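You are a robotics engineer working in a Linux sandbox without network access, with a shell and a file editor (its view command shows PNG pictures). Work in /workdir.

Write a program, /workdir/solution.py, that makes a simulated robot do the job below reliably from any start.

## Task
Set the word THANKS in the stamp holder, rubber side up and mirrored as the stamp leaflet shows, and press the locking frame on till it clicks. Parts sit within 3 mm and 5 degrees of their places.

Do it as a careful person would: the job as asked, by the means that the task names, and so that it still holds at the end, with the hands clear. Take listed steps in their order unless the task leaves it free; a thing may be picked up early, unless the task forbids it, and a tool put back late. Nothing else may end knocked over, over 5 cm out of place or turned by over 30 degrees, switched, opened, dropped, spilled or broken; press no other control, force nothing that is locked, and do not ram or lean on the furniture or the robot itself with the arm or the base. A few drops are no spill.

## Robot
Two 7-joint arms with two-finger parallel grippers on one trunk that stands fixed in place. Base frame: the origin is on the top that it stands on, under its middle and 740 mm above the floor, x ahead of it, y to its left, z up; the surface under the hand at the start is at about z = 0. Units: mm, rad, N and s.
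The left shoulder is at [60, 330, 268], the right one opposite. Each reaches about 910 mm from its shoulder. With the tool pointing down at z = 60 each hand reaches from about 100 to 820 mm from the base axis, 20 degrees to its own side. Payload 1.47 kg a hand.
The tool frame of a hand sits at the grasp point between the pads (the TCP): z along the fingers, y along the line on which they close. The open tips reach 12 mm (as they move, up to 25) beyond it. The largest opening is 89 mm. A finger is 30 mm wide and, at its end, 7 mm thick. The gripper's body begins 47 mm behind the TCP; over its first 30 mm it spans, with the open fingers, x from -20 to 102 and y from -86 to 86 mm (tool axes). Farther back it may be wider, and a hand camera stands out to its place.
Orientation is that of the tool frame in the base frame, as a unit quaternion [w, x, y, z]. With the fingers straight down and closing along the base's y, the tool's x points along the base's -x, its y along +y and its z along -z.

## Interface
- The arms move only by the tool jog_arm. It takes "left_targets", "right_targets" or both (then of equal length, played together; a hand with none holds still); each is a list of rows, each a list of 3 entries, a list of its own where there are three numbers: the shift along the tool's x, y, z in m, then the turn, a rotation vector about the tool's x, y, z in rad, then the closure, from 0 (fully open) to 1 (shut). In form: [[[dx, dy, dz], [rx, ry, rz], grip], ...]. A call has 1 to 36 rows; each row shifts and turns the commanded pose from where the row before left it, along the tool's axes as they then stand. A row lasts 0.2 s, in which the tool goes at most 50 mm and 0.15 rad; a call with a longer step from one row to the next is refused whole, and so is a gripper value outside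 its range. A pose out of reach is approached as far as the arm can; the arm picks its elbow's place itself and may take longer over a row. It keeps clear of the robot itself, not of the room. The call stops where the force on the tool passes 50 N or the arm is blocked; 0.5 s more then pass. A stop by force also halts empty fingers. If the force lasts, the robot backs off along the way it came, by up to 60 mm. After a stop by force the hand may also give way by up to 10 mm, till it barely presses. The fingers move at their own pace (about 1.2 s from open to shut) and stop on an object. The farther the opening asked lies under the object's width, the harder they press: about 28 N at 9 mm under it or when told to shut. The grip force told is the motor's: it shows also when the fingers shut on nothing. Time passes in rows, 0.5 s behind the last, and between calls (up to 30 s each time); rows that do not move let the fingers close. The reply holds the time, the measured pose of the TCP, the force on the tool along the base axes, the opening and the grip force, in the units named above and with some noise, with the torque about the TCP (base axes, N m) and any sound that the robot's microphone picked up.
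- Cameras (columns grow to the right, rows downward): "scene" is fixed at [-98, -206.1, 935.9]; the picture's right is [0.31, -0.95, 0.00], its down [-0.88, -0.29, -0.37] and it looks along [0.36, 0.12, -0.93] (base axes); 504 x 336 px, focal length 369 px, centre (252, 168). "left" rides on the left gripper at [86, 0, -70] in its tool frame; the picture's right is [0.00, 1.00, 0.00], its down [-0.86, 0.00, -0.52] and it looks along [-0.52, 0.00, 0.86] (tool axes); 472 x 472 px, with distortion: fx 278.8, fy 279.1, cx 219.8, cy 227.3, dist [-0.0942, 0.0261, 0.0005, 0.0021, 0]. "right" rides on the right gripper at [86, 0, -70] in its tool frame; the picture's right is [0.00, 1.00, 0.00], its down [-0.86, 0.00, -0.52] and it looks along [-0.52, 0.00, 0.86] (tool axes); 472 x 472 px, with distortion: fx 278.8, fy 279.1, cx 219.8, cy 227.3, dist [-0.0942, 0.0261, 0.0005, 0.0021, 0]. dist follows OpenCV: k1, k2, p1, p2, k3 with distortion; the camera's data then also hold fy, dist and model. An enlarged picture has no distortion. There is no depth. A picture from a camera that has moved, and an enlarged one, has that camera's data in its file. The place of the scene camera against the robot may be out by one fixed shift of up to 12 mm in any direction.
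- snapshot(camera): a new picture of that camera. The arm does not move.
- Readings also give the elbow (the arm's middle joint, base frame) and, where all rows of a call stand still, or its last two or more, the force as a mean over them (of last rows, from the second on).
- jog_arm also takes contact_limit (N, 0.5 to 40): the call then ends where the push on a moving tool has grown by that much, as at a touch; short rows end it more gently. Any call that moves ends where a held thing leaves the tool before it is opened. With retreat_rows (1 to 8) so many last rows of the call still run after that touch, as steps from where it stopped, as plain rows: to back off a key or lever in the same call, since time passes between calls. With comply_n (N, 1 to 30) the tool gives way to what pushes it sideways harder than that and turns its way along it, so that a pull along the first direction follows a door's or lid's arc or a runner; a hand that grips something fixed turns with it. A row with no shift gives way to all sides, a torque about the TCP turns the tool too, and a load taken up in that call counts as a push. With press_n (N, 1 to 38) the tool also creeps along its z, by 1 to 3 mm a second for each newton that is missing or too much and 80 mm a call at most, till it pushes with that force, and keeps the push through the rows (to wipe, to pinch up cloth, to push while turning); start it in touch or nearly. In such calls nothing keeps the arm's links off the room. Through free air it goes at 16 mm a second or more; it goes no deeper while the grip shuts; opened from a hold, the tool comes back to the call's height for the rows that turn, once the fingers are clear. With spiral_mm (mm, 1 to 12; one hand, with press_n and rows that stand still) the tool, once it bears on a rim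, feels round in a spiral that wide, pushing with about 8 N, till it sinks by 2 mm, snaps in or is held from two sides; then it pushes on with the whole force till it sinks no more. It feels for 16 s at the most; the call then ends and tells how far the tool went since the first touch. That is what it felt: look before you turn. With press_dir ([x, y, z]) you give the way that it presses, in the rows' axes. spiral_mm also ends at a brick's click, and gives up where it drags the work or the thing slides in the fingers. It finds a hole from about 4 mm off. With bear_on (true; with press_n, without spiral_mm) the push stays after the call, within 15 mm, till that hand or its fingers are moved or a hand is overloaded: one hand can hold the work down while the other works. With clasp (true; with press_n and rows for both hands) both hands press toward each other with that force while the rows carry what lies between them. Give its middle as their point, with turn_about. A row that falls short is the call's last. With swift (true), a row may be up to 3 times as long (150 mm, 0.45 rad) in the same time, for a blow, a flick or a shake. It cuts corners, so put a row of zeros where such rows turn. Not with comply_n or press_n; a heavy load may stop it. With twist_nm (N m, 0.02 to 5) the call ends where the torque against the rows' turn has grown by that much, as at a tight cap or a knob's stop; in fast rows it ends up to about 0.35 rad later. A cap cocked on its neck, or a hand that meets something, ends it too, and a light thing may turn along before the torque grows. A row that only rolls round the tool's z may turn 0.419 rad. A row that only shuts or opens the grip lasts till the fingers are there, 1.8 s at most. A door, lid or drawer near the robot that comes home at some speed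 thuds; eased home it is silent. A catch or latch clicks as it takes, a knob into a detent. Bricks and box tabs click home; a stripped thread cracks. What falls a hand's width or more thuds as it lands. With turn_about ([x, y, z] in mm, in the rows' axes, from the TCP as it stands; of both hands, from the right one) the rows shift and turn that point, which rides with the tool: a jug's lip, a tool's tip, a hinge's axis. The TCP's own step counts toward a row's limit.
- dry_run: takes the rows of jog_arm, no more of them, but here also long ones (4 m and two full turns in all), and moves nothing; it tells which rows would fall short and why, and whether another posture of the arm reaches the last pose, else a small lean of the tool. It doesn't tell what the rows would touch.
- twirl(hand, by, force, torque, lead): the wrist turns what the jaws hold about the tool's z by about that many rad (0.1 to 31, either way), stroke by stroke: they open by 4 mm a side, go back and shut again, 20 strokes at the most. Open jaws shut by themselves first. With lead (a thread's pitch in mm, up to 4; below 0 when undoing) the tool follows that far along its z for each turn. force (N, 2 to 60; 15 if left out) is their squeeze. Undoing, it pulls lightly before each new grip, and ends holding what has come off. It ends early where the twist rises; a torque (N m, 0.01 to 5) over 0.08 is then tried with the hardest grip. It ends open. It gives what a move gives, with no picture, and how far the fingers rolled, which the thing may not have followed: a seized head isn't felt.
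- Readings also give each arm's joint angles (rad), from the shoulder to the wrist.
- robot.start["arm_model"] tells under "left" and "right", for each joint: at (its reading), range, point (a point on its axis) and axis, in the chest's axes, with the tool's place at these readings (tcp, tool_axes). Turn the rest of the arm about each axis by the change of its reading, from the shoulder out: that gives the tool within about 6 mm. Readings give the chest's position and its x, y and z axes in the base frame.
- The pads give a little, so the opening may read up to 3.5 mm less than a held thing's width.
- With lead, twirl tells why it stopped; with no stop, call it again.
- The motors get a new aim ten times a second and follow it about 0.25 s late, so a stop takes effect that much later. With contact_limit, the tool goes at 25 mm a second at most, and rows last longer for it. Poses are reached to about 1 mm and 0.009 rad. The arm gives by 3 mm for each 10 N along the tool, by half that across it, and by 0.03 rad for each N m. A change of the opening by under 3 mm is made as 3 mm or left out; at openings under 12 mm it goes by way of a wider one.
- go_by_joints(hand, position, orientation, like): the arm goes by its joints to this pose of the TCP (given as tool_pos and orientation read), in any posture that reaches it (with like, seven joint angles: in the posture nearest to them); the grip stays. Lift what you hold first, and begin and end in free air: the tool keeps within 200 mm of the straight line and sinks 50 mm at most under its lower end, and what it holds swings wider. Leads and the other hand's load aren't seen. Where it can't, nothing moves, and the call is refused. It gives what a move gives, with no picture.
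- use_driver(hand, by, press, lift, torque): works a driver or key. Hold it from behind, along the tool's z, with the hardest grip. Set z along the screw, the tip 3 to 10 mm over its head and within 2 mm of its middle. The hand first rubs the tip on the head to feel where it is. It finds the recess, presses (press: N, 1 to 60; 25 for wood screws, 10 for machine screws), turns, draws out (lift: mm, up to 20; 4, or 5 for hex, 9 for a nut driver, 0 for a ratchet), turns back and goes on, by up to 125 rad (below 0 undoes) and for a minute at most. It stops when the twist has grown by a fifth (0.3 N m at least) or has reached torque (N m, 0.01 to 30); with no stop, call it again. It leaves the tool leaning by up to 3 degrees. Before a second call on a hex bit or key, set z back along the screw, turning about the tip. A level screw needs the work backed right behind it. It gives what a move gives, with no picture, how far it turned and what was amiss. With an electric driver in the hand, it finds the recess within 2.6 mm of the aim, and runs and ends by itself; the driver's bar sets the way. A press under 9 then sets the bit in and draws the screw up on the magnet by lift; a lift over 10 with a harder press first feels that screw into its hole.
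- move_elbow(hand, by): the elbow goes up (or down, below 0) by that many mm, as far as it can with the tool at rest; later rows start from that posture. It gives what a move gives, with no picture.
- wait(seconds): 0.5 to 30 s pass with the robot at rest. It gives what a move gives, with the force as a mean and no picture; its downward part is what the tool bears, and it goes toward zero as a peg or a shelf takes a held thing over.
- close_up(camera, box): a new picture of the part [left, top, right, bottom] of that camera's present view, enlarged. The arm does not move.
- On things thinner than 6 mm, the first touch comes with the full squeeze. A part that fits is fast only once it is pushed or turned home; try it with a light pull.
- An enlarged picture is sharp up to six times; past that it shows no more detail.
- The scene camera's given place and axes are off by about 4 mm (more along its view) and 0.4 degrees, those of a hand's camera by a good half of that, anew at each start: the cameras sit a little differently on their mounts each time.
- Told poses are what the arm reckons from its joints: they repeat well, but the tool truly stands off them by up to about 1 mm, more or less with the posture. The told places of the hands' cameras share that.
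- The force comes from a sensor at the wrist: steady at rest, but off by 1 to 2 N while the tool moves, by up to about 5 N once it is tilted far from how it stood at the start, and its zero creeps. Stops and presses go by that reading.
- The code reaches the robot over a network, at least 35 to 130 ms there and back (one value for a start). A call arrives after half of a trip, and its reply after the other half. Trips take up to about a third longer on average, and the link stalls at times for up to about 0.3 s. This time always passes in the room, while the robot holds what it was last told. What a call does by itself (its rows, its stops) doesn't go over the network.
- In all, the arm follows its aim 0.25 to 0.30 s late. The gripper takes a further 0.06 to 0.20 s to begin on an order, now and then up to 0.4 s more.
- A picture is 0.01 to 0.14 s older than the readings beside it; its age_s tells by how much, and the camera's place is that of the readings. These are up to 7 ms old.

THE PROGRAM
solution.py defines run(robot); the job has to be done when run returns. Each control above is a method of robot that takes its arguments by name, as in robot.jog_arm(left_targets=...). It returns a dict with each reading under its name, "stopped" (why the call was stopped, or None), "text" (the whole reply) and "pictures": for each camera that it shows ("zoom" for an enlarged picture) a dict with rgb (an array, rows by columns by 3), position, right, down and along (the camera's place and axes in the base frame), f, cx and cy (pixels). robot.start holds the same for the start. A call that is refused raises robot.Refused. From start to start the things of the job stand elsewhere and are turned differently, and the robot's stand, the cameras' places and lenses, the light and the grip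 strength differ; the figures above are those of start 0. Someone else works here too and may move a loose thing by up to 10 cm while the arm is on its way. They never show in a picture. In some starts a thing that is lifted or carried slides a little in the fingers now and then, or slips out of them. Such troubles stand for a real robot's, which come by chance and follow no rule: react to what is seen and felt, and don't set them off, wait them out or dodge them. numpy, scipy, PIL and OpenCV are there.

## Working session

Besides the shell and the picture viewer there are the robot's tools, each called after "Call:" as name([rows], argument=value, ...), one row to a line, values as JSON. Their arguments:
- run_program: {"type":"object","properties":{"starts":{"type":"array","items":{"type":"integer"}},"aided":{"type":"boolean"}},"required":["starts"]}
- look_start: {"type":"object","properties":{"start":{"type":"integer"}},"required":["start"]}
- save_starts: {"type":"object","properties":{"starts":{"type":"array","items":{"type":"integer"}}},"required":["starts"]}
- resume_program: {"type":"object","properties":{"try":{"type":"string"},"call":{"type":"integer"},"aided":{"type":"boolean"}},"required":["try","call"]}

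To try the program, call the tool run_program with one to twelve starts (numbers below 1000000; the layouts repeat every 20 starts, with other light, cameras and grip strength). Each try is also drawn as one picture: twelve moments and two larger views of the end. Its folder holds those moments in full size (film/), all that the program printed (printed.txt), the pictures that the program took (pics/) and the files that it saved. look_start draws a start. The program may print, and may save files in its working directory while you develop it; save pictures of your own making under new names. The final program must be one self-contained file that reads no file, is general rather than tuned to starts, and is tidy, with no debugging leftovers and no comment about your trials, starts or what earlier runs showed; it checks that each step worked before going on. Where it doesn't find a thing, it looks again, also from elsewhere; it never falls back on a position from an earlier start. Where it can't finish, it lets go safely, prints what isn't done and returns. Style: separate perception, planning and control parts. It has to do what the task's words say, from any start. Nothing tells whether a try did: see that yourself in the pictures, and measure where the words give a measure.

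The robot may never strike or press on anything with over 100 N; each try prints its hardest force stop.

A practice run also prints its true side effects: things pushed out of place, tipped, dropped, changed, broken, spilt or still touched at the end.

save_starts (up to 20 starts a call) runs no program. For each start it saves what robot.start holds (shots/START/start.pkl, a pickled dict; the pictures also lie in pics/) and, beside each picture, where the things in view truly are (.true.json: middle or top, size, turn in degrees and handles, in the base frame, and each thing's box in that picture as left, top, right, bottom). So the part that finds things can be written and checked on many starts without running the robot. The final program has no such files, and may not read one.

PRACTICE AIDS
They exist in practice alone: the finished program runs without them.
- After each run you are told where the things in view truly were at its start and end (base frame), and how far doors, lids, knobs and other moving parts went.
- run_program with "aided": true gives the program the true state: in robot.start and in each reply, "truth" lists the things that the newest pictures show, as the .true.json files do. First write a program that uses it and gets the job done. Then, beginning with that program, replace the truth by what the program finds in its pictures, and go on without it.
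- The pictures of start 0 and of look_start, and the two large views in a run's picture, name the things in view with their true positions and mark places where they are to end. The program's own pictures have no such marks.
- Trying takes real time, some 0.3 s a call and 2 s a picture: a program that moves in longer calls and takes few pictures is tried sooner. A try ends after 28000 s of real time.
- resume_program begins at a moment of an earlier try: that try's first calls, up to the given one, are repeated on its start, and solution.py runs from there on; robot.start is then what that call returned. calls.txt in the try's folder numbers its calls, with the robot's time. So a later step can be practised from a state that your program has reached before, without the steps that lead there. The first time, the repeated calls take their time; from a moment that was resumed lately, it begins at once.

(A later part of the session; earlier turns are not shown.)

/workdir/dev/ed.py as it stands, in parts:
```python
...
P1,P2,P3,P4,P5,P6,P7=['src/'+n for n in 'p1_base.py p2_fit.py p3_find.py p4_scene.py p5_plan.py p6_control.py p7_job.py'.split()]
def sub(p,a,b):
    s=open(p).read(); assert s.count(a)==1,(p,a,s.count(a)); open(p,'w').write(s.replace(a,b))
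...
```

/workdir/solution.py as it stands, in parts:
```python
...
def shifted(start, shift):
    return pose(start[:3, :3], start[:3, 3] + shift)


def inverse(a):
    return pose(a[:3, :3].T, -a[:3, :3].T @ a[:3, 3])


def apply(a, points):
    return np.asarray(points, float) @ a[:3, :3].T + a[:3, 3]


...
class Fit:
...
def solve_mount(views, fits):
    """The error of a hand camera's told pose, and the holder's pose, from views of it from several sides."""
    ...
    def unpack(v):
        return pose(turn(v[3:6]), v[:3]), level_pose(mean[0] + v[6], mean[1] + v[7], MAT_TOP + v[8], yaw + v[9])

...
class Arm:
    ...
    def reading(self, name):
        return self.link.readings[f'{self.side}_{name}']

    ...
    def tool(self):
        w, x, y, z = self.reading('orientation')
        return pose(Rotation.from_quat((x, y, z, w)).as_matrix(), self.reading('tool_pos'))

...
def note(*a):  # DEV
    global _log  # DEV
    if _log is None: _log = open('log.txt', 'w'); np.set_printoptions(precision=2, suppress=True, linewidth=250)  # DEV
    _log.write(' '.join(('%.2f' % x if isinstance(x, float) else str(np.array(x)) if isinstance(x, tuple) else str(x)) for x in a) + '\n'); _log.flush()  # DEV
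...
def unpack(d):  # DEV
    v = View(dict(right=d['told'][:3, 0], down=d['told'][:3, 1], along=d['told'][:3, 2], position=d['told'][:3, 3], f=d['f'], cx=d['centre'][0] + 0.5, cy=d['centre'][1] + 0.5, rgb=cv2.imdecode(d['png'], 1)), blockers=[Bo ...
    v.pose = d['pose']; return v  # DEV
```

```bash
cd /workdir; sed -n 295,445p dev/src/p7_job.py; cat dev/src/p2_fit.py
```

```text
            hand, tool = self.hands[grasp.hand], part @ grasp.tool
            self.bring_in(hand)
            above = shifted(tool, Z * self.HOVER)
            if abs(hand.arm.opening - grasp.opening) > 3:
                hand.arm.set_opening(grasp.opening)
            near = is_near(hand.arm.tool, above, 25, 20) and hand.arm.reaches([above, tool])
            if near and not hand.arm.move(above) or self.go(hand, above, then=[tool]):
                hand.arm.rest()
                return grasp
            note('  out of reach', grasp.hand, tool[:3, 3], tool[:3, 2])  # DEV
            self.planner.rule_out(grasp.hand, tool, 5, 3)
        return None

    def hover_for(self, choices, part):
        """Of (purpose, grasps) pairs, the first purpose for which a hand gets over the part, with that grasp."""
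        for purpose, grasps in choices:
            if grasp := self.hover(grasps, part):
                return purpose, grasp
        return None, None

    def take(self, name, grasp, part, purpose):
        """Come down on a part from above, grip it and lift it."""
        hand, tool = self.hands[grasp.hand], part @ grasp.tool
        arm = hand.arm
        arm.travel(shifted(tool, Z * 42))
        if arm.move(tool, 5, contact_limit=5):
            self.planner.rule_out(grasp.hand, tool, 12, 9)
            raise Mishap('the fingers met something on their way down')
        arm.set_opening(0)
        if not -4.5 < arm.opening - grasp.width < 3.5:
            shut_to = arm.opening
            arm.set_opening(max(grasp.opening, shut_to + 8))
            raise Mishap(f'the fingers shut to {shut_to} mm')
        hand.grip(name, part, purpose)
        if name is FRAME:
            self.scene.frame = None
        else:
            del self.scene.loose[name]
        arm.rise(self.HOVER)
        self.check_hold(hand)

    def check_hold(self, hand):
        """See how the held part lies in the fingers now; returns the views taken of it."""
        hand.feel()
        if hand.holding is None:
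            raise Mishap('the part slipped out of the fingers')
        tool, blockers = hand.arm.tool, self.scene.blockers([BOARD])
        if hand.holding is FRAME:
            shape, toward_camera = FRAME, np.sign(hand.part_in_tool[0, 0])
            views = [hand.camera.look(apply(hand.part, (toward_camera * x, 0, FRAME_HEIGHT)), 42) for x in (55, -20)]
        else:
            shape, blockers = LETTERED[hand.holding], blockers + finger_shade(tool, hand.arm.opening)
            views = [hand.camera.look(middle_of(hand.part), 30)]
        expected = hand.part if hand.part_in_camera is None else views[0].pose @ hand.part_in_camera
        fit = find_held(views, shape, tool, inverse(tool) @ expected, blockers)
        if shape is not FRAME and turned_round(views[0], hand.holding, fit.pose):
            fit = find_held(views, shape, tool, inverse(tool) @ fit.pose @ HALF_TURN, blockers)
        for view in views: snap(view, [(shape, fit.pose)], blockers)  # DEV
        dump('held', [pack(v) for v in views], 'F' if hand.holding is FRAME else hand.holding, tool, inverse(tool) @ expected, vars(self.scene), fit.pose)  # DEV
        note('held', apply(inverse(tool), fit.pose[:3, 3]) - apply(inverse(tool), expected[:3, 3]), turn_vector(inverse(tool) @ fit.pose @ inverse(expected) @ tool) / DEG, round(fit.support, 2), fit.count)  # DEV
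        if fit.support < 0.55:
            hand.purpose = 'drop'
            raise Mishap('the held part does not lie in the fingers as it should')
        hand.part_in_tool, hand.part_in_camera = inverse(tool) @ fit.pose, inverse(views[0].pose) @ fit.pose
        return views

    def let_go(self, hand):
        hand.arm.set_opening(hand.arm.opening + 10)
        hand.holding = None
        hand.arm.rise(self.HOVER)
        hand.arm.rest()

    def lower_and_let_go(self, hand, tool):
        """Bring the tool straight down toward a pose till the held part touches something, and let go."""
        arm = hand.arm
        arm.travel(shifted(tool, Z * 40))
        if not arm.move(shifted(tool, Z * 6), 5, contact_limit=5):
            arm.move(shifted(tool, -Z * 12), 2, contact_limit=4)
        self.let_go(hand)

    def set_down(self, hand):
        """Put the held part down on a free place: a peg as its grasp was meant for, the frame where it came from."""
        name, arm = hand.holding, hand.arm
        self.bring_in(hand)
        if name is FRAME:
            places = self.planner.frame_places(hand.taken_from, over=hand.part_in_tool[2, 2] > 0)
        else:
            grasp = Grasp(hand.side, inverse(hand.part_in_tool), arm.opening, arm.opening + 10)
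            kinds = (False, True) if hand.purpose == 'lay' else (True, False)
            places = itertools.chain.from_iterable(self.planner.places(name, grasp, upright) for upright in kinds)
        for place in itertools.islice(places, 60):
            tool = hand.tool_for(place)
            if self.go(hand, shifted(tool, Z * 45), then=[tool]):
                break
            self.planner.rule_out(hand.side, tool, 12, 9)
        else:
            raise Mishap('no free place is in reach')
        note('set down', hand.purpose, place[:3, 3])  # DEV
        if hand.purpose != 'drop':
            self.check_hold(hand)
        self.lower_and_let_go(hand, hand.tool_for(place))
        if name is FRAME:
            self.scene.frame = place
        else:
            self.scene.loose[name] = settled(place)
            self.planner.laid_at.append(place)

    # ---- Fitting parts together

    def look_at_holder(self, hand):
        """Measure the held part and the holder in the same pictures."""
        views = self.check_hold(hand)
        if hand.holding is not FRAME:
            views.append(hand.camera.look(apply(self.scene.holder, (0, 0, HOLDER_HEIGHT)), 100))
        if not self.refit_holder(views, self.scene.holder, hand.shape.solids(hand.part, 0.7)):
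            raise Mishap('the holder is no longer where it was')

    def line_up(self, hand, goal, corners, tolerance):
        """Bring the held part to a pose, correcting till its corners lie within a tolerance that slowly widens."""
        arm = hand.arm
        for tries in range(14):
            miss = apply(inverse(goal) @ hand.part, corners) - corners
            lateral = np.abs(miss[:, :2]).max()
            if lateral < tolerance * (1 + 0.1 * tries) and np.abs(miss[:, 2]).max() < 0.9:
                break
            target = blend(arm.tool, hand.tool_for(goal), 0.65 if lateral < 1 else 1.0)
            start = lifted_to(shifted(arm.tool, Z * 1.5), target[2, 3])
            if stopped := arm.follow([start, *line(start, lifted_to(target, start[2, 3])), target]):
                raise Mishap(f'the part was stopped while it was lined up: {stopped}')
            arm.rest()
        note('lined up', tries, miss.mean(0), lateral)  # DEV

    def sink_in(self, hand, seat_now, depth, corners, tolerance):
        """Lower the held part into a seat that it has to enter a depth above; False if it keeps landing on the rim."""
        arm = hand.arm

        def over_rim(height):
            return shifted(seat_now(), Z * (depth + height))

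        def height():
            return apply(inverse(seat_now()), hand.part[:3, 3])[2]

        if arm.move(hand.tool_for(over_rim(4)), 5, contact_limit=4):
            arm.rise(6)
        for dither in self.DITHER:
            self.look_at_holder(hand)
            self.line_up(hand, over_rim(2) @ pose(at=(*dither, 0)), corners, tolerance)
            arm.move(shifted(arm.tool, -Z * (height() + 2)), 2, contact_limit=3.5)
            note('PLUNGE', dither, apply(inverse(seat_now()), hand.part[:3, 3]))  # DEV
            if 3 < height() < depth - 3:
                arm.move(shifted(arm.tool, -Z * (height() + 2)), 2, contact_limit=8)


# ======================================================================================
# Perception
# ======================================================================================

class View:
    """An undistorted picture with the pose of its camera."""

    def __init__(self, picture, mount_fix=np.eye(4), balance=np.ones(3), blockers=()):
        axes = np.stack([picture['right'], picture['down'], picture['along']], 1)
        self.told = pose(Rotation.from_matrix(axes).as_matrix(), picture['position'])
        self.pose = self.told @ mount_fix
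        self.f = float(picture['f'])
        self.centre = np.array([picture['cx'], picture['cy']], float) - 0.5
        self.rgb = np.asarray(picture['rgb'], np.float32) * np.float32(balance)
        self.smooth = cv2.GaussianBlur(self.rgb, (0, 0), 1.1)
        self.size = np.array(self.rgb.shape[1::-1])
        self.blockers = list(blockers)

    @property
    def eye(self):
        return self.pose[:3, 3]

    def project(self, points):
        local = apply(inverse(self.pose), points)
        return self.centre + self.f * local[..., :2] / np.maximum(local[..., 2:], 1e-3)

    def scale(self, point):
        """Pixels per mm at a point."""
        return self.f / max(apply(inverse(self.pose), point)[2], 1.0)

    def rays(self, pixels):
        flat = (np.asarray(pixels, float) - self.centre) / self.f
        return np.concatenate([flat, np.ones_like(flat[..., :1])], -1) @ self.pose[:3, :3].T

    def on_level(self, pixels, z):
        rays = self.rays(pixels)
        return self.eye + rays * (z - self.eye[2]) / np.minimum(rays[..., 2:], -1e-3)

    def flattened(self, image, frame, reach, step):
        """An image of this view redrawn on a frame's xy plane, so many steps to each side of its origin."""
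        corners = np.array([(0, 0), (2, 0), (2, 2), (0, 2)]) * reach
        pixels = self.project(apply(frame, np.c_[(corners - reach) * step, np.zeros(4)]))
        warp = cv2.getPerspectiveTransform(np.float32(pixels), np.float32(corners))
        return cv2.warpPerspective(image, warp, tuple((2 * reach + 1).tolist()), borderMode=cv2.BORDER_REPLICATE)

    def shows(self, points, margin=3, blockers=()):
        pixels = self.project(points)
        seen = ((pixels >= margin) & (pixels <= self.size - 1 - margin)).all(-1)
        for box in [*self.blockers, *blockers]:
            seen &= ~box.hides(points, self.eye)
        return seen


def sample(image, pixels):
    """Values of an image at an array of positions with two leading axes."""
    pixels = np.asarray(pixels, np.float32)
    return cv2.remap(image, pixels[..., 0], pixels[..., 1], cv2.INTER_LINEAR, borderMode=cv2.BORDER_REPLICATE)


@dataclass
class Matches:
    """Edge points of a shape, and the edges of a picture that they were matched with."""
    points: np.ndarray
    normals: np.ndarray
    targets: np.ndarray
    strength: np.ndarray

    def misses(self, view, at):
        return np.einsum('ij,ij->i', view.project(apply(at, self.points)) - self.targets, self.normals)


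def match_edges(view, shape, at, reach, blockers=()):
    """For each visible edge point, the best edge of the picture within a reach (mm) across it."""
    edges = shape.edges_seen(apply(inverse(at), view.eye))
    seen = view.shows(apply(at, edges[0]), blockers=blockers)
    points, directions, outward = (part[seen] for part in edges)
    if len(points) < 4:
        return Matches(points[:0], np.zeros((0, 2)), np.zeros((0, 2)), np.zeros(0))
    pixels = view.project(apply(at, points))
    along = unit(view.project(apply(at, points + 0.2 * directions)) - pixels)
    normals = along[:, ::-1] * (1, -1)
    away = view.project(apply(at, points + 0.2 * outward)) - pixels
    normals *= np.where(np.einsum('ij,ij->i', normals, away) < 0, -1, 1)[:, None]
    span = max(2.0, reach * view.scale(apply(at, points.mean(0))))
    steps = np.arange(-int(span) - 3, int(span) + 4)
    across = pixels[:, None] + steps[None, :, None] * normals[:, None]
    profile = sum(sample(view.smooth, across + side * along[:, None]) for side in (-2, 0, 2)) / 3
    change = (profile[:, 2:] - profile[:, :-2]) / 2
    slope = np.linalg.norm(change, axis=-1)
    if shape.light_top:
        slope *= np.where(change[..., 0] > 0, 0.2, 1)
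    before, here, after = slope[:, :-2], slope[:, 1:-1], slope[:, 2:]
    steps = steps[2:-2]
    rating = np.where((here >= before) & (here > after), here, 0) * np.exp(-0.5 * (steps / (0.7 * span)) ** 2)
    rows, best = np.arange(len(points)), rating.argmax(1)
    a, b, c = before[rows, best], here[rows, best], after[rows, best]
    offset = steps[best] + np.clip(0.5 * (a - c) / np.minimum(a - 2 * b + c, -1e-6), -0.5, 0.5)
    strength = np.where(rating[rows, best] > 0, b, 0)
    return Matches(points, normals, pixels + offset[:, None] * normals, strength)


@dataclass
class Fit:
    """A fitted pose, the share of its visible edge points that the pictures confirm, and how many are visible."""
    pose: np.ndarray
    support: float
    count: int


# How far a fit may shift along and turn about each axis.
NEARLY_FIXED = (0.3, 0.3, 0.3, 0.005, 0.005, 0.01)
ON_LEVEL = (20, 20, 0.01, 1e-4, 1e-4, 0.5)
NEAR_LEVEL = (20, 20, 1, 0.003, 0.003, 0.5)
ROUGHLY_LEVEL = (20, 20, 4, 0.008, 0.008, 0.5)
ANY_WAY = (20, 20, 8, 0.3, 0.3, 0.5)
EDGE_FAINT, EDGE_CLEAR = 1.5, 5.0


def edge_weight(strength):
    return np.clip((strength - EDGE_FAINT) / (EDGE_CLEAR - EDGE_FAINT), 0, 1)


def fit_pose(views, shape, start, freedom=ON_LEVEL, reaches=(2.5, 1.5, 0.8, 0.5), axes=np.eye(3), blockers=()):
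    """Move a shape till its edges lie on those of the views.

    freedom tells how far it may shift along and turn about the given axes from its start.
    """
    middle = shape.table[:, :3].mean(0)
    stiffness = np.diag(1 / np.square(freedom))
    at = start
    for reach in reaches:
        found = [(view, match_edges(view, shape, at, reach, blockers)) for view in views]
        found = [(view, m) for view, m in found if len(m.points)]
        if not found:
            return Fit(start, 0.0, 0)
        for _ in range(4):
            pivot = apply(at, middle)
            drift = np.r_[axes.T @ (pivot - apply(start, middle)), axes.T @ turn_vector(at[:3, :3] @ start[:3, :3].T)]
            normal, pull = stiffness.copy(), -stiffness @ drift
            for view, m in found:
                world = apply(at, m.points)
                local = apply(inverse(view.pose), world)
                lens = np.c_[m.normals, -np.einsum('ij,ij->i', m.normals, local[:, :2]) / local[:, 2]]
                slope = (lens * view.f / local[:, 2:]) @ view.pose[:3, :3].T
                jacobian = np.c_[slope @ axes, np.cross(world - pivot, slope) @ axes]
                miss = m.misses(view, at)
                tolerance = max(0.6, 0.25 * reach * view.scale(pivot))
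                weight = edge_weight(m.strength) / (1 + (miss / tolerance) ** 2) ** 2 / (2 * tolerance) ** 2
                normal += jacobian.T @ (jacobian * weight[:, None])
                pull -= jacobian.T @ (miss * weight)
            step = np.linalg.solve(normal, pull)
            at = pose(turn(axes @ step[3:]), pivot + axes @ step[:3]) @ pose(at=-pivot) @ at
    agree = np.concatenate([
        edge_weight(m.strength) * (np.abs(m.misses(view, at)) < max(1.0, shape.play * view.scale(pivot)))
        for view, m in found])
    return Fit(at, float(agree.mean()), len(agree))


def solve_mount(views, fits):
    """The error of a hand camera's told pose, and the holder's pose, from views of it from several sides."""
    found = [match_edges(view, HOLDER, fit.pose, 0.6) for view, fit in zip(views, fits)]
    mean = np.mean([fit.pose[:3, 3] for fit in fits], axis=0)
    yaw = heading(fits[0].pose[:3, 0])
    prior = np.r_[[4.0] * 3, [0.006] * 3, 1e3, 1e3, 1.0, 1.0, np.tile([0.3] * 3 + [0.0015] * 3, len(views))]

    def unpack(v):
        return pose(turn(v[3:6]), v[:3]), level_pose(mean[0] + v[6], mean[1] + v[7], MAT_TOP + v[8], yaw + v[9])

    def residuals(v):
        fix, holder = unpack(v)
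        parts = [v / prior]
        for view, m, slack in zip(views, found, v[10:].reshape(-1, 6)):
            seen_at = view.pose @ inverse(view.told @ fix) @ holder @ pose(turn(slack[3:]), slack[:3])
            parts.append(np.arcsinh(m.misses(view, seen_at) / 0.5) * edge_weight(m.strength) * 0.3)
        return np.concatenate(parts)

    return unpack(least_squares(residuals, np.zeros(len(prior)), x_scale=np.minimum(prior, 1)).x)
```

```bash
cd /workdir; cat dev/src/p1_base.py dev/src/p4_scene.py dev/src/p9_dev.py
```

```text
"""Set THANKS in the stamp holder, mirrored as the leaflet shows, and click the locking frame on.

Parts of the program: geometry, the kit, perception, planning, control, the job.
Lengths are in mm, angles in rad, poses are 4 x 4 matrices in the base frame.
"""
import collections
import functools
import heapq
import itertools
import math
import re
from dataclasses import dataclass

import cv2
import numpy as np
from scipy.optimize import least_squares
from scipy.spatial.transform import Rotation

# ======================================================================================
# Geometry
# ======================================================================================

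X, Y, Z = np.eye(3)
DEG = np.pi / 180


def turn(vector):
    """The rotation matrix of a rotation vector."""
    x, y, z = map(float, vector)
    angle = math.sqrt(x * x + y * y + z * z) + 1e-12
    a, b = math.sin(angle) / angle, 2 * (math.sin(angle / 2) / angle) ** 2
    return np.array([[1 - b * (y * y + z * z), b * x * y - a * z, b * x * z + a * y],
                     [b * x * y + a * z, 1 - b * (x * x + z * z), b * y * z - a * x],
                     [b * x * z - a * y, b * y * z + a * x, 1 - b * (x * x + y * y)]])


def turn_vector(matrix):
    """The rotation vector of a rotation matrix or a pose."""
    axis = np.array([matrix[2, 1] - matrix[1, 2], matrix[0, 2] - matrix[2, 0], matrix[1, 0] - matrix[0, 1]]) / 2
    sine, cosine = math.hypot(*axis) + 1e-12, (matrix[0, 0] + matrix[1, 1] + matrix[2, 2] - 1) / 2
    return axis * math.atan2(sine, cosine) / sine if cosine > -0.9 else Rotation.from_matrix(matrix[:3, :3]).as_rotvec()


def pose(axes=None, at=(0, 0, 0)):
    result = np.eye(4)
    if axes is not None:
        result[:3, :3] = axes
    result[:3, 3] = at
    return result


def level_pose(x, y, z, yaw):
    return pose(turn(Z * yaw), (x, y, z))


def shifted(start, shift):
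    return pose(start[:3, :3], start[:3, 3] + shift)


def inverse(a):
    return pose(a[:3, :3].T, -a[:3, :3].T @ a[:3, 3])


def apply(a, points):
    return np.asarray(points, float) @ a[:3, :3].T + a[:3, 3]


def unit(vector):
    return vector / (np.linalg.norm(vector, axis=-1, keepdims=True) + 1e-12)


def wrap(angle):
    return (angle + np.pi) % (2 * np.pi) - np.pi


def heading(vector):
    return float(np.arctan2(vector[1], vector[0]))


def angle_between(a, b):
    return float(np.arccos(np.clip(unit(a) @ unit(b), -1, 1)))


def blend(a, b, share):
    return pose(a[:3, :3] @ turn(share * turn_vector(inverse(a) @ b)), a[:3, 3] + share * (b[:3, 3] - a[:3, 3]))


def gap(a, b):
    """Distance and angle between two poses."""
    return math.dist(a[:3, 3], b[:3, 3]), math.acos(min(1.0, max(-1.0, (np.vdot(a[:3, :3], b[:3, :3]) - 1) / 2)))


def is_near(a, b, distance, degrees):
    apart, angle = gap(a, b)
    return apart < distance and angle < degrees * DEG


class Box:
    """A cuboid, given by two corners in a frame of its own."""

    SIGNS = np.array(list(itertools.product((-1, 1), repeat=3)))

    def __init__(self, low, high, frame=None):
        low, high = np.array(low, float), np.array(high, float)
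        self.half = np.abs(high - low) / 2
        self.pose = (np.eye(4) if frame is None else frame) @ pose(at=(low + high) / 2)

    def placed(self, frame, grown=0.0):
        return Box(-self.half - grown, self.half + grown, frame @ self.pose)

    def distance(self, points):
        excess = np.abs(apply(inverse(self.pose), points)) - self.half
        return np.linalg.norm(np.maximum(excess, 0), axis=-1) + np.minimum(excess.max(-1), 0)

    def hides(self, points, eye):
        """Whether the box lies between the eye and each point."""
        local = inverse(self.pose)
        start = apply(local, points)
        way = apply(local, eye) - start
        way[np.abs(way) < 1e-9] = 1e-9
        a, b = (-self.half - start) / way, (self.half - start) / way
        enter, leave = np.minimum(a, b).max(-1), np.maximum(a, b).min(-1)
        return (enter < leave) & (leave > 0) & (enter < 1)

    def corners(self):
        return apply(self.pose, self.SIGNS * self.half)

    def skin(self, step):
        """Points on the surface, at most a step apart."""
        ticks = [np.linspace(-h, h, int(np.ceil(2 * h / step)) + 1) for h in self.half]
        grid = np.stack(np.meshgrid(*ticks), -1).reshape(-1, 3)
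        return apply(self.pose, grid[(np.abs(grid) > self.half - 1e-6).any(1)])


class Shape:
    """A solid as boxes, and as the edges that a camera sees of it.

    Each edge point has a direction and the normals of the two faces that meet in it. It shows when
    the number of these faces that look at the eye lies in its range. With light_top, the first
    face is lighter than what lies beyond the edge. A real edge may lie off by the shape's play.
    """

    RIDGE, OUTLINE, GROOVE = (1, 2), (1, 1), (2, 2)

    def __init__(self, step, light_top=False, play=0.2):
        self.step, self.light_top, self.play = step, light_top, play
        self.boxes = []
        self.table = np.zeros((0, 14))

    def line(self, start, end, face_a, face_b, shows):
        start, end = np.array(start, float), np.array(end, float)
        count = max(2, int(round(np.linalg.norm(end - start) / self.step)))
        points = start + np.outer((np.arange(count) + 0.5) / count, end - start)
        rest = np.r_[unit(end - start), face_a, face_b, shows]
        self.table = np.vstack([self.table, np.hstack([points, np.tile(rest, (count, 1))])])

    def ring(self, half, z, radius, face, shows, middle=(0, 0), sides=(X, -X, Y, -Y), outward=1):
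        """The straight parts of a level rectangle with rounded corners."""
        half = np.r_[half, 0]
        for side in sides:
            along = np.cross(Z, side)
            centre = np.r_[middle, z] + side * half
            reach = along * (np.abs(along) @ half - radius - 0.3)
            self.line(centre - reach, centre + reach, face, outward * side, shows)

    def uprights(self, half, low, high, radius, middle=(0, 0)):
        """The outlines of the four rounded upright corners of a prism."""
        for angle in (np.arange(12) + 0.5) * np.pi / 6:
            out, before, after = (turn(Z * (angle + d)) @ X for d in (0, -np.pi / 12, np.pi / 12))
            foot = np.r_[middle, 0] + np.sign(out) * (np.r_[half, 0] - radius) * (1, 1, 0) + radius * out
            self.line(foot + Z * (low + 0.5), foot + Z * (high - 0.5), before, after, self.OUTLINE)

    def block(self, half, low, high, middle=(0, 0)):
        self.boxes.append(Box(np.r_[np.subtract(middle, half), low], np.r_[np.add(middle, half), high]))

    def edges_seen(self, eye):
        """Points, directions and outward directions of the edges that show from an eye in the shape's frame."""
        return self._edges_seen(tuple(3 * np.round(eye / 3)))

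    @functools.lru_cache(maxsize=512)
    def _edges_seen(self, eye):
        view = eye - self.table[:, :3]
        facing = sum(np.einsum('ij,ij->i', self.table[:, k:k + 3], view) > 0 for k in (6, 9))
        rows = self.table[(facing >= self.table[:, 12]) & (facing <= self.table[:, 13])]
        for box in self.boxes:
            rows = rows[~box.placed(np.eye(4), -0.45).hides(rows[:, :3], eye)]
        return rows[:, :3], rows[:, 3:6], rows[:, 9:12]

    def solids(self, at, grown=0.0):
        return [box.placed(at, grown) for box in self.boxes]


# ======================================================================================
# The kit
# ======================================================================================
# Each part's frame lies in the middle of its underside, z up. A peg's letter has its top
# toward +y. The holder's x runs along the row toward the word's first letter.

WORD = 'THANKS'
BOARD_HALF, MAT_TOP, RAIL_WIDTH, RAIL_TOP = (220.0, 115.0), 10.0, 12.5, 28.0
PEG_FOOT, PEG_BODY, PEG_PAD, PEG_LETTER = (10.0, 12.0), (10.0, 9.0), (8.8, 7.8), (6.0, 6.6)
PEG_SHOULDER, PEG_BODY_TOP, PEG_PAD_TOP, PEG_HEIGHT = 11.6, 33.0, 34.2, 35.6
HOLDER_HALF, HOLDER_HEIGHT = (83.8, 23.0), 22.0
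POCKET_HALF, POCKET_PITCH, POCKET_DEPTH = (10.3, 12.3), 23.1, 12.0
FRAME_HALF, FRAME_WINDOW = (88.0, 23.0), (68.3, 9.5)
FRAME_TAB, FRAME_HEIGHT = 10.0, 16.0
LEAFLET_HALF_WIDTH, LEAFLET_DEPTH, LEAFLET_HEIGHT, LEAFLET_LEAN = 210.0, 195.0, 265.0, 28 * DEG

MAT_COLOUR, WOOD_COLOUR, POCKET_COLOUR = (87, 105, 96), (165, 132, 93), (80, 63, 44)
PAPER_COLOUR, TABLE_COLOUR, HEAD_COLOUR = (195, 195, 195), (167, 155, 134), (135, 128, 125)
# Each peg's paint: its hue, the leeway in hue, and the saturations between which a pixel comes to count.
PAINTS = {'T': (8, 25, 0.18, 0.30), 'H': (83, 12, 0.55, 0.75), 'A': (162, 39, 0.29, 0.41),
          'N': (-116, 20, 0.35, 0.50), 'K': (61, 12, 0.66, 0.80), 'S': (-53, 33, 0.24, 0.37)}

STROKE_WIDTH = 2.35
_S_HALF = [(-3.9, 3.9), (-2.2, 5.2), (0, 5.5), (2.4, 5.1), (3.8, 3.9), (4.15, 2.4), (3.2, 0.8), (0, 0)]
STROKES = {
    'T': [[(-5, 5.5), (5, 5.5)], [(0, 5.5), (0, -5.5)]],
    'H': [[(-4.5, -5.5), (-4.5, 5.5)], [(4.5, -5.5), (4.5, 5.5)], [(-4.5, 0), (4.5, 0)]],
    'A': [[(-5, -5.5), (0, 5.5), (5, -5.5)], [(-3.5, -2.4), (3.5, -2.4)]],
    'N': [[(-4.5, 5.5), (-4.5, -5.5), (4.5, 5.5), (4.5, -5.5)]],
    'K': [[(4, -5.5), (4, 5.5)], [(4, -1.1), (-4.5, 5.5)], [(1.2, 1.1), (-4.7, -5.5)]],
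    'S': [_S_HALF, [(-x, -y) for x, y in _S_HALF]],
}
SAME_UPSIDE_DOWN = 'HNS'


def pocket_x(index):
    return (2.5 - index) * POCKET_PITCH


def seat(letter):
    """A letter's place in the holder's frame."""
    return pose(at=(pocket_x(WORD.index(letter)), 0, HOLDER_HEIGHT - POCKET_DEPTH))


def on_mat(part):
    return level_pose(*part[:2, 3], MAT_TOP, heading(part[:3, 0]))


def add_letter(shape, letter, at=np.eye(4)):
    """The raised strokes on a peg's pad, with the edges that lie clear of the other strokes."""
    boxes, edges = [], Shape(shape.step)
    for stroke in STROKES[letter]:
        for start, end in zip(stroke, stroke[1:]):
            way = np.subtract(end, start)
            frame, length, half = at @ level_pose(*start, 0, heading(way)), np.linalg.norm(way), STROKE_WIDTH / 2
            boxes.append(Box((0, -half, PEG_PAD_TOP - 1), (length, half, PEG_HEIGHT + 1), frame))
            for side in (-1, 1):
                for z, shows in ((PEG_PAD_TOP, Shape.GROOVE), (PEG_HEIGHT, Shape.OUTLINE)):
                    ends = apply(frame, [(0, side * half, z), (length, side * half, z)])
                    edges.line(*ends, Z, side * frame[:3, 1], shows)
    clear = np.all([box.distance(edges.table[:, :3]) > -0.15 for box in boxes], axis=0)
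    shape.table = np.vstack([shape.table, edges.table[clear]])
    shape.boxes += [Box(-box.half + Z, box.half - Z, box.pose) for box in boxes]
    return shape


def make_peg(letter=None):
    shape = Shape(1.0)
    shape.block(PEG_FOOT, 0, PEG_SHOULDER)
    shape.block(PEG_BODY, PEG_SHOULDER, PEG_BODY_TOP)
    shape.block(PEG_PAD, PEG_BODY_TOP, PEG_PAD_TOP)
    if letter:
        add_letter(shape, letter)
    else:
        shape.block(PEG_LETTER, PEG_PAD_TOP, PEG_HEIGHT)
    shape.ring(PEG_FOOT, 0, 1.2, -Z, Shape.RIDGE)
    shape.ring(PEG_FOOT, PEG_SHOULDER, 1.2, Z, Shape.RIDGE, sides=(Y, -Y))
    shape.ring(PEG_BODY, PEG_SHOULDER, 1.2, Z, Shape.GROOVE, sides=(Y, -Y))
    shape.ring(PEG_BODY, PEG_BODY_TOP, 1.2, Z, Shape.RIDGE)
    shape.ring(PEG_PAD, PEG_BODY_TOP, 1.0, Z, Shape.GROOVE)
    shape.ring(PEG_PAD, PEG_PAD_TOP, 1.0, Z, Shape.RIDGE)
    shape.uprights(PEG_FOOT, 0, PEG_SHOULDER, 1.2)
    shape.uprights(PEG_BODY, PEG_SHOULDER, PEG_BODY_TOP, 1.2)
    return shape


def make_holder():
    shape = Shape(2.0, light_top=True)
    shape.block(HOLDER_HALF, 0, HOLDER_HEIGHT)
    shape.ring(HOLDER_HALF, HOLDER_HEIGHT, 3.0, Z, Shape.RIDGE)
    for index in range(len(WORD)):
        shape.ring(POCKET_HALF, HOLDER_HEIGHT, 0.5, Z, Shape.RIDGE, (pocket_x(index), 0), outward=-1)
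    return shape


def make_row():
    """The heads of the pegs when all are seated, in the holder's frame."""
    shape, floor = Shape(1.5, play=0.45), HOLDER_HEIGHT - POCKET_DEPTH
    for index, letter in enumerate(WORD):
        middle = (pocket_x(index), 0)
        add_letter(shape, letter, seat(letter))
        shape.block(PEG_BODY, HOLDER_HEIGHT, floor + PEG_BODY_TOP, middle)
        shape.block(PEG_PAD, floor + PEG_BODY_TOP, floor + PEG_PAD_TOP, middle)
        shape.ring(PEG_BODY, floor + PEG_BODY_TOP, 1.2, Z, Shape.RIDGE, middle)
        shape.ring(PEG_PAD, floor + PEG_BODY_TOP, 1.0, Z, Shape.GROOVE, middle)
        shape.ring(PEG_PAD, floor + PEG_PAD_TOP, 1.0, Z, Shape.RIDGE, middle)
    return shape


def make_frame():
    shape = Shape(2.0, light_top=True)
    rail = (FRAME_HALF[1] - FRAME_WINDOW[1]) / 2
    end = (FRAME_HALF[0] - FRAME_WINDOW[0]) / 2
    for sign in (-1, 1):
        shape.block((FRAME_HALF[0], rail), FRAME_TAB, FRAME_HEIGHT, (0, sign * (FRAME_HALF[1] - rail)))
        shape.block((end, FRAME_HALF[1]), FRAME_TAB, FRAME_HEIGHT, (sign * (FRAME_HALF[0] - end), 0))
        shape.block((1.8, 13), 0, FRAME_TAB, (sign * (FRAME_HALF[0] - 1.8), 0))
    for z, face in ((FRAME_HEIGHT, Z), (FRAME_TAB, -Z)):
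        shape.ring(FRAME_HALF, z, 3.0, face, Shape.RIDGE)
        shape.ring(FRAME_WINDOW, z, 0.5, face, Shape.RIDGE, outward=-1)
    return shape


def make_board():
    shape = Shape(5.0)
    shape.block(BOARD_HALF, 0, MAT_TOP)
    mat_half = (BOARD_HALF[0] - RAIL_WIDTH, BOARD_HALF[1])
    shape.ring(mat_half, MAT_TOP, 0, Z, Shape.RIDGE, sides=(Y, -Y))
    shape.ring(mat_half, MAT_TOP, 0, Z, Shape.GROOVE, sides=(X, -X), outward=-1)
    for sign in (-1, 1):
        half, middle = (RAIL_WIDTH / 2, BOARD_HALF[1]), (sign * (BOARD_HALF[0] - RAIL_WIDTH / 2), 0)
        shape.block(half, MAT_TOP, RAIL_TOP, middle)
        shape.ring(half, RAIL_TOP, 0, Z, Shape.RIDGE, middle, sides=(X, -X))
    return shape


def make_leaflet():
    """The leaflet on its stand; its frame lies in the middle of its lower edge, y away from the robot."""
    shape = Shape(5.0)
    half = LEAFLET_HALF_WIDTH + 80  # its ends are found only roughly
    for top in np.linspace(0, LEAFLET_HEIGHT, 19)[1:]:
        front = (top - LEAFLET_HEIGHT / 18) * np.tan(LEAFLET_LEAN)
        shape.boxes.append(Box((-half, front, 0), (half, LEAFLET_DEPTH, top)))
    return shape


PEG, HOLDER, ROW, FRAME = make_peg(), make_holder(), make_row(), make_frame()
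BOARD, LEAFLET = make_board(), make_leaflet()
LETTERS = {letter: add_letter(Shape(0.7), letter) for letter in WORD}
LETTERED = {letter: make_peg(letter) for letter in WORD}
PEG_MIDDLE = np.array([0, 0, PEG_HEIGHT / 2])
PEG_CORNERS = np.vstack([box.corners() for box in PEG.boxes])
SKIN_DEPTH = 1.5
PEG_SKIN = np.vstack([box.skin(6) for box in PEG.solids(np.eye(4), -SKIN_DEPTH)[:2]] + [Z * (PEG_HEIGHT - SKIN_DEPTH)])
FRAME_CORNERS = np.array([(x * FRAME_WINDOW[0], y * FRAME_WINDOW[1], FRAME_TAB) for x in (-1, 1) for y in (-1, 1)])
FRAME_SKIN = np.vstack([box.skin(6) for box in FRAME.solids(np.eye(4), -SKIN_DEPTH)])
FRAME_MIDDLE = Z * (FRAME_TAB + FRAME_HEIGHT) / 2
FRAME_OVER = pose(turn(X * np.pi), 2 * FRAME_MIDDLE)  # turns the frame over and leaves its plate in place
FRAME_SEAT = pose(at=(0, 0, HOLDER_HEIGHT - FRAME_TAB))
HALF_TURN = pose(turn(Z * np.pi))


class Scene:
    """What is known of the things on the table. A thing without a pose has to be looked for."""

    def __init__(self):
        self.board = self.leaflet = self.holder = self.frame = None
        self.loose = {}
        self.seated = set()

    def pegs(self):
        seated = {letter: self.holder @ seat(letter) for letter in self.seated if self.holder is not None}
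        return {**self.loose, **seated}

    def parts(self, without=()):
        """Shapes and poses of the known things; those left out are named by their letter or their shape."""
        named = [(shape, shape, at) for shape, at in
                 ((BOARD, self.board), (LEAFLET, self.leaflet), (HOLDER, self.holder), (FRAME, self.frame))]
        named += [(letter, PEG, at) for letter, at in self.pegs().items()]
        return [(shape, at) for name, shape, at in named if at is not None and name not in without]

    def solids(self, without=()):
        return [box for shape, at in self.parts(without) for box in shape.solids(at)]

    def blockers(self, without=()):
        """Boxes that hide edges from a camera, but not those of a thing that stands on them."""
        return [box for shape, at in self.parts([*without, LEAFLET])
                for box in shape.solids(at, 1.0 if shape is PEG else -0.5)]

    def levels_under(self, points):
        """The height of what lies under each point."""
        levels = np.zeros(len(points))
        for box in self.solids(without=[*WORD, LEAFLET]):
            inside = box.distance(np.c_[points[:, :2], np.full(len(points), box.pose[2, 3])]) < 0
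            levels[inside] = np.maximum(levels[inside], box.pose[2, 3] + box.half[2])
        for letter in WORD * (self.holder is not None):
            floor = self.holder @ seat(letter)
            half, height = (PEG_BODY, PEG_PAD_TOP) if letter in self.seated else (POCKET_HALF, 0)
            levels[(np.abs(apply(inverse(floor), points)[:, :2]) < half).all(1)] = floor[2, 3] + height
        return levels

    def levels_near(self, point):
        """The heights on which a peg seen at about this point may rest."""
        around = point + 7 * np.array([(x, y, 0) for x in range(-4, 5) for y in range(-4, 5)])
        return sorted(set(np.round(self.levels_under(around))))

    def peg_gap(self, peg):
        """The gap from a peg in a pose to what lies under it; below 0 where they overlap."""
        points = apply(peg, PEG_SKIN)
        return (points[:, 2] - self.levels_under(points)).min() - SKIN_DEPTH

    def is_propped(self, peg):
        """Whether a peg leans on something, rather than standing or lying flat."""
        lean = min(abs(angle_between(peg[:3, 2], Z) - np.arccos(rest[2, 2])) for rest in RESTS)
        return lean > 0.5 * DEG or abs(self.peg_gap(peg)) > 1

    def frame_gap(self, frame):
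        """The least gap from the frame in a pose to the table and what stands on it; below 0 where they overlap."""
        points = apply(frame, FRAME_SKIN)
        gaps = [box.distance(points).min() for box in self.solids([FRAME])]
        return min(points[:, 2].min(), *gaps) - SKIN_DEPTH

    def frame_hides_holder(self):
        """Whether the frame lies on top of the holder or the word, rather than down around the pegs."""
        if self.frame is None or self.holder is None or self.frame_height() <= 6:
            return False
        middle = apply(inverse(self.holder) @ self.frame, FRAME_MIDDLE)
        return bool((np.abs(middle[:2]) < np.add(HOLDER_HALF, 12)).all())

    def frame_height(self):
        """How far the frame lies above its seat on the holder; infinite unless it is down around the pegs."""
        if self.frame is None or self.holder is None:
            return np.inf
        corners = FRAME_CORNERS * np.where(self.frame[:3, 0] @ self.holder[:3, 0] < 0, (-1, -1, 1), 1)
        off = apply(inverse(self.holder @ FRAME_SEAT) @ self.frame, corners) - FRAME_CORNERS
        return off[:, 2].mean() if np.abs(off[:, :2]).max() < 3 and off[:, 2].max() < 12 else np.inf
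_log = None  # DEV
def note(*a):  # DEV
    global _log  # DEV
    if _log is None: _log = open('log.txt', 'w'); np.set_printoptions(precision=2, suppress=True, linewidth=250)  # DEV
    _log.write(' '.join(('%.2f' % x if isinstance(x, float) else str(np.array(x)) if isinstance(x, tuple) else str(x)) for x in a) + '\n'); _log.flush()  # DEV
def extras(r):  # DEV
    return ' / '.join(l for l in r['text'].split('\n') if l and not l.startswith(('left_', 'right_', 'chest', 'clock', 'right joints', 'left joints', 'stopped in row')))[:300]  # DEV
_snaps = 0  # DEV
def snap(view, things, blockers=()):  # DEV
    global _snaps  # DEV
    im = np.clip(view.rgb, 0, 255).astype('u1')[:, :, ::-1].copy()  # DEV
    for shape, at in things:  # DEV
        w = apply(at, shape.edges_seen(apply(inverse(at), view.eye))[0]); w = w[view.shows(w, blockers=blockers)]  # DEV
        for q in view.project(w): cv2.circle(im, (int(q[0] * 16), int(q[1] * 16)), 14, (255, 255, 0), -1, cv2.LINE_AA, 4)  # DEV
    cv2.imwrite('snap%03d.jpg' % _snaps, im); note('  snap', _snaps); _snaps += 1  # DEV
_dumps = 0  # DEV
def dump(name, *things):  # DEV
    global _dumps  # DEV
    import pickle  # DEV
    if _dumps < 200: pickle.dump(things, open('%s%03d.pkl' % (name, _dumps), 'wb'))  # DEV
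    _dumps += 1  # DEV
def pack(view):  # DEV
    return dict(png=cv2.imencode('.png', np.clip(view.rgb + 0.5, 0, 255).astype('u1'))[1], told=view.told, pose=view.pose, f=view.f, centre=view.centre, blockers=[(b.half, b.pose) for b in view.blockers])  # DEV
def unpack(d):  # DEV
    v = View(dict(right=d['told'][:3, 0], down=d['told'][:3, 1], along=d['told'][:3, 2], position=d['told'][:3, 3], f=d['f'], cx=d['centre'][0] + 0.5, cy=d['centre'][1] + 0.5, rgb=cv2.imdecode(d['png'], 1)), blockers=[Box(-h, h, at) for h, at in d['blockers']])  # DEV
    v.pose = d['pose']; return v  # DEV
```

```bash
cd /workdir/dev; cat ed.sh; cat x_common.py; cat x_drop.py; cat exp.sh; cp -r src src_bak_ctx10a
./ed.sh <<'E'
sub(P2, '''    return unpack(least_squares(residuals, np.zeros(len(prior)), x_scale=np.minimum(prior, 1)).x)
''', '''    return unpack(least_squares(residuals, np.zeros(len(prior)), x_scale=np.minimum(prior, 1)).x)


def told_offset(tools, views):
    """The level shift by which the told places of a hand's camera stand off those of its tool."""
    terms = np.vstack([np.c_[tool[:3, :3], X, Y] for tool in tools])
    apart = np.concatenate([view.told[:3, 3] - tool[:3, 3] for tool, view in zip(tools, views)])
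    return np.r_[np.linalg.lstsq(terms, apart, rcond=None)[0][3:], 0]
''')
sub(P6, '''        self.closure = 0.0

''', '''        self.closure = 0.0
        self.offset = np.zeros(3)  # from the tool's told place to its place as the hand's camera has it

''')
sub(P6, "self.reading('tool_pos'))", "self.reading('tool_pos') + self.offset)")
sub(P6, "position=target[:3, 3].tolist(),", "position=(target[:3, 3] - self.offset).tolist(),")
sub(P7, "scene, camera, views, fits = self.scene, hand.camera, [], []", "scene, camera, tools, views, fits = self.scene, hand.camera, [], [], []")
sub(P7, '''                views.append(view)
                fits.append(fit)
''', '''                tools.append(hand.arm.tool)
                views.append(view)
                fits.append(fit)
''')
sub(P7, '''        camera.mount_fix, holder = solve_mount(views, fits)
''', '''        hand.arm.offset = told_offset(tools, views)
        camera.mount_fix, holder = solve_mount(views, fits)
        note('offset', hand.arm.offset, [apply(inverse(shifted(t, hand.arm.offset)), v.told[:3, 3]) for t, v in zip(tools, views)])  # DEV
''')
E
awk 'length>120' ../solution.py | grep -v '# DEV'
```

```text
#!/bin/bash
# ed.sh < script : run an edit script with ed.py helpers, then build
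cd /workdir/dev; { echo 'from ed import *'; cat; } > _e.py && python3 _e.py && ./build.sh

ARM_MODEL = {'left': {'at': [0.67632, -0.33266, -0.26861, 2.14588, -0.08901, 1.31755, -2.69863], 'range': [[-3.05433, 3.05433], [-2.02458, 2.05949], [-3.05433, 3.05433], [-0.05236, 3.15905], [-3.05433, 3.05433], [-1.65806, 3.10669], [-3.05433, 3.05433]], 'point': [[60.0, 330.0, 0.0], [60.0, 330.0, 0.0], [-14.6, 389.9, 277.0], [31.4, 370.8, 293.5], [351.3, 226.2, 282.6], [351.3, 226.2, 282.6], [419.9, 193.5, 185.7]], 'axis': [[0.0, 0.0, -1.0], [0.6259, 0.7799, 0.0], [0.2547, -0.2044, -0.9452], [0.4079, 0.9089, -0.0867], [-0.8743, 0.4162, 0.2499], [0.4297, 0.903, -0.0006], [-0.0004, 0.0008, 1.0]], 'slides': [False, False, False, False, False, False, False], 'tcp': [420.0, 193.4, 35.9], 'tool_axes': [[-1.0, 0.0011, -0.0004], [0.0011, 1.0, -0.0008], [0.0004, -0.0008, -1.0]]}, 'right': {'at': [1.04859, -0.48642, -0.39968, 2.16334, -0.18326, 1.43309, -2.42304], 'range': [[-3.05433, 3.05433], [-2.02458, 2.05949], [-3.05433, 3.05433], [-0.05236, 3.15905], [-3.05433, 3.05433], [-1.65806, 3.10669], [-3.05433, 3.05433]], 'point': [[60.0, -330.0, 0.0], [60.0, -330.0, 0.0], [-8.3, -448.7, 259.1], [30.7, -421.8, 281.7], [303.7, -202.9, 310.4], [303.7, -202.9, 310.4], [361.0, -152.8, 213.4]], 'axis': [[0.0, 0.0, 1.0], [-0.8667, 0.4988, 0.0], [-0.2332, -0.4051, 0.8841], [-0.6268, 0.7577, 0.1819], [0.747, 0.6507, -0.1366], [-0.6567, 0.7541, 0.0013], [-0.0003, 0.0015, -1.0]], 'slides': [False, False, False, False, False, False, False], 'tcp': [361.0, -152.6, 63.6], 'tool_axes': [[-1.0, 0.002, 0.0003], [0.002, 1.0, 0.0015], [-0.0003, 0.0015, -1.0]]}}
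def resumed_job(robot, cls=None):
    robot.start.setdefault('arm_model', ARM_MODEL)
    robot.start['pictures'] = {side: robot.snapshot(camera=side)['pictures'][side] for side in ('left', 'right')}
    job = (cls or Job)(robot)
    job.scene.seated = set(WORD)
    job.hands[HELPER].parked = True
    return job
def true_frame(job):
    for t in job.link.readings.get('truth', []):
        if 'frame' in t['name']: return t
def drop_frame(job, offset, along=0.0, speed=30.0):
    hand, scene = job.worker, job.scene
    arm = hand.arm
    arm.travel(lifted_to(arm.tool, 105))
    goal = hand.tool_for(scene.holder @ FRAME_SEAT @ pose(at=(along, offset, 0)) @ (np.eye(4) if hand.part_in_tool[0, 0] < 0 else HALF_TURN))
    goal[2, 3] = 105
    way = unit((scene.holder[:3, 3] - arm.tool[:3, 3]) * (1, 1, 0))
    arm.travel(shifted(goal, -way * speed * 2))
    rows = arm.rows([shifted(goal, way * speed * k) for k in (-1, 0, 1)])
    for row in rows[1:]: row[2] = 0.3
    arm.closure = 0.3
    arm.jog(rows)
    hand.holding = None
class DropJob(Job):
    drops = 5
    def lay_frame_on(self, hand):
        import random, time
        if self.drops == 0: return Job.lay_frame_on(self, hand)
        self.drops -= 1
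        rng = random.Random(time.time())
        offset, along, speed = rng.uniform(0, 38), rng.uniform(-20, 20), rng.uniform(3, 25)
        drop_frame(self, offset, along, speed)
        hand.arm.rise(80); hand.arm.rest(); hand.camera.look()
        t = true_frame(self)
        print('DROP', round(offset), round(along), round(speed), t and (t['centre'], t['yaw'], t['tilt'])); note('DROP', t)
        raise Mishap('dropped')
def run(robot):
    job = resumed_job(robot, DropJob)
    job.STEPS_PER_PART = 60
    scene = job.scene
    scene.holder = level_pose(309, 0, MAT_TOP, -np.pi/2); scene.board = level_pose(327, 0, 0, -np.pi/2)
    job.back_off = lambda: None
    job.work(); job.report()
#!/bin/bash
cd /workdir/dev; ./build.sh; cat $1 >> ../solution.py
```

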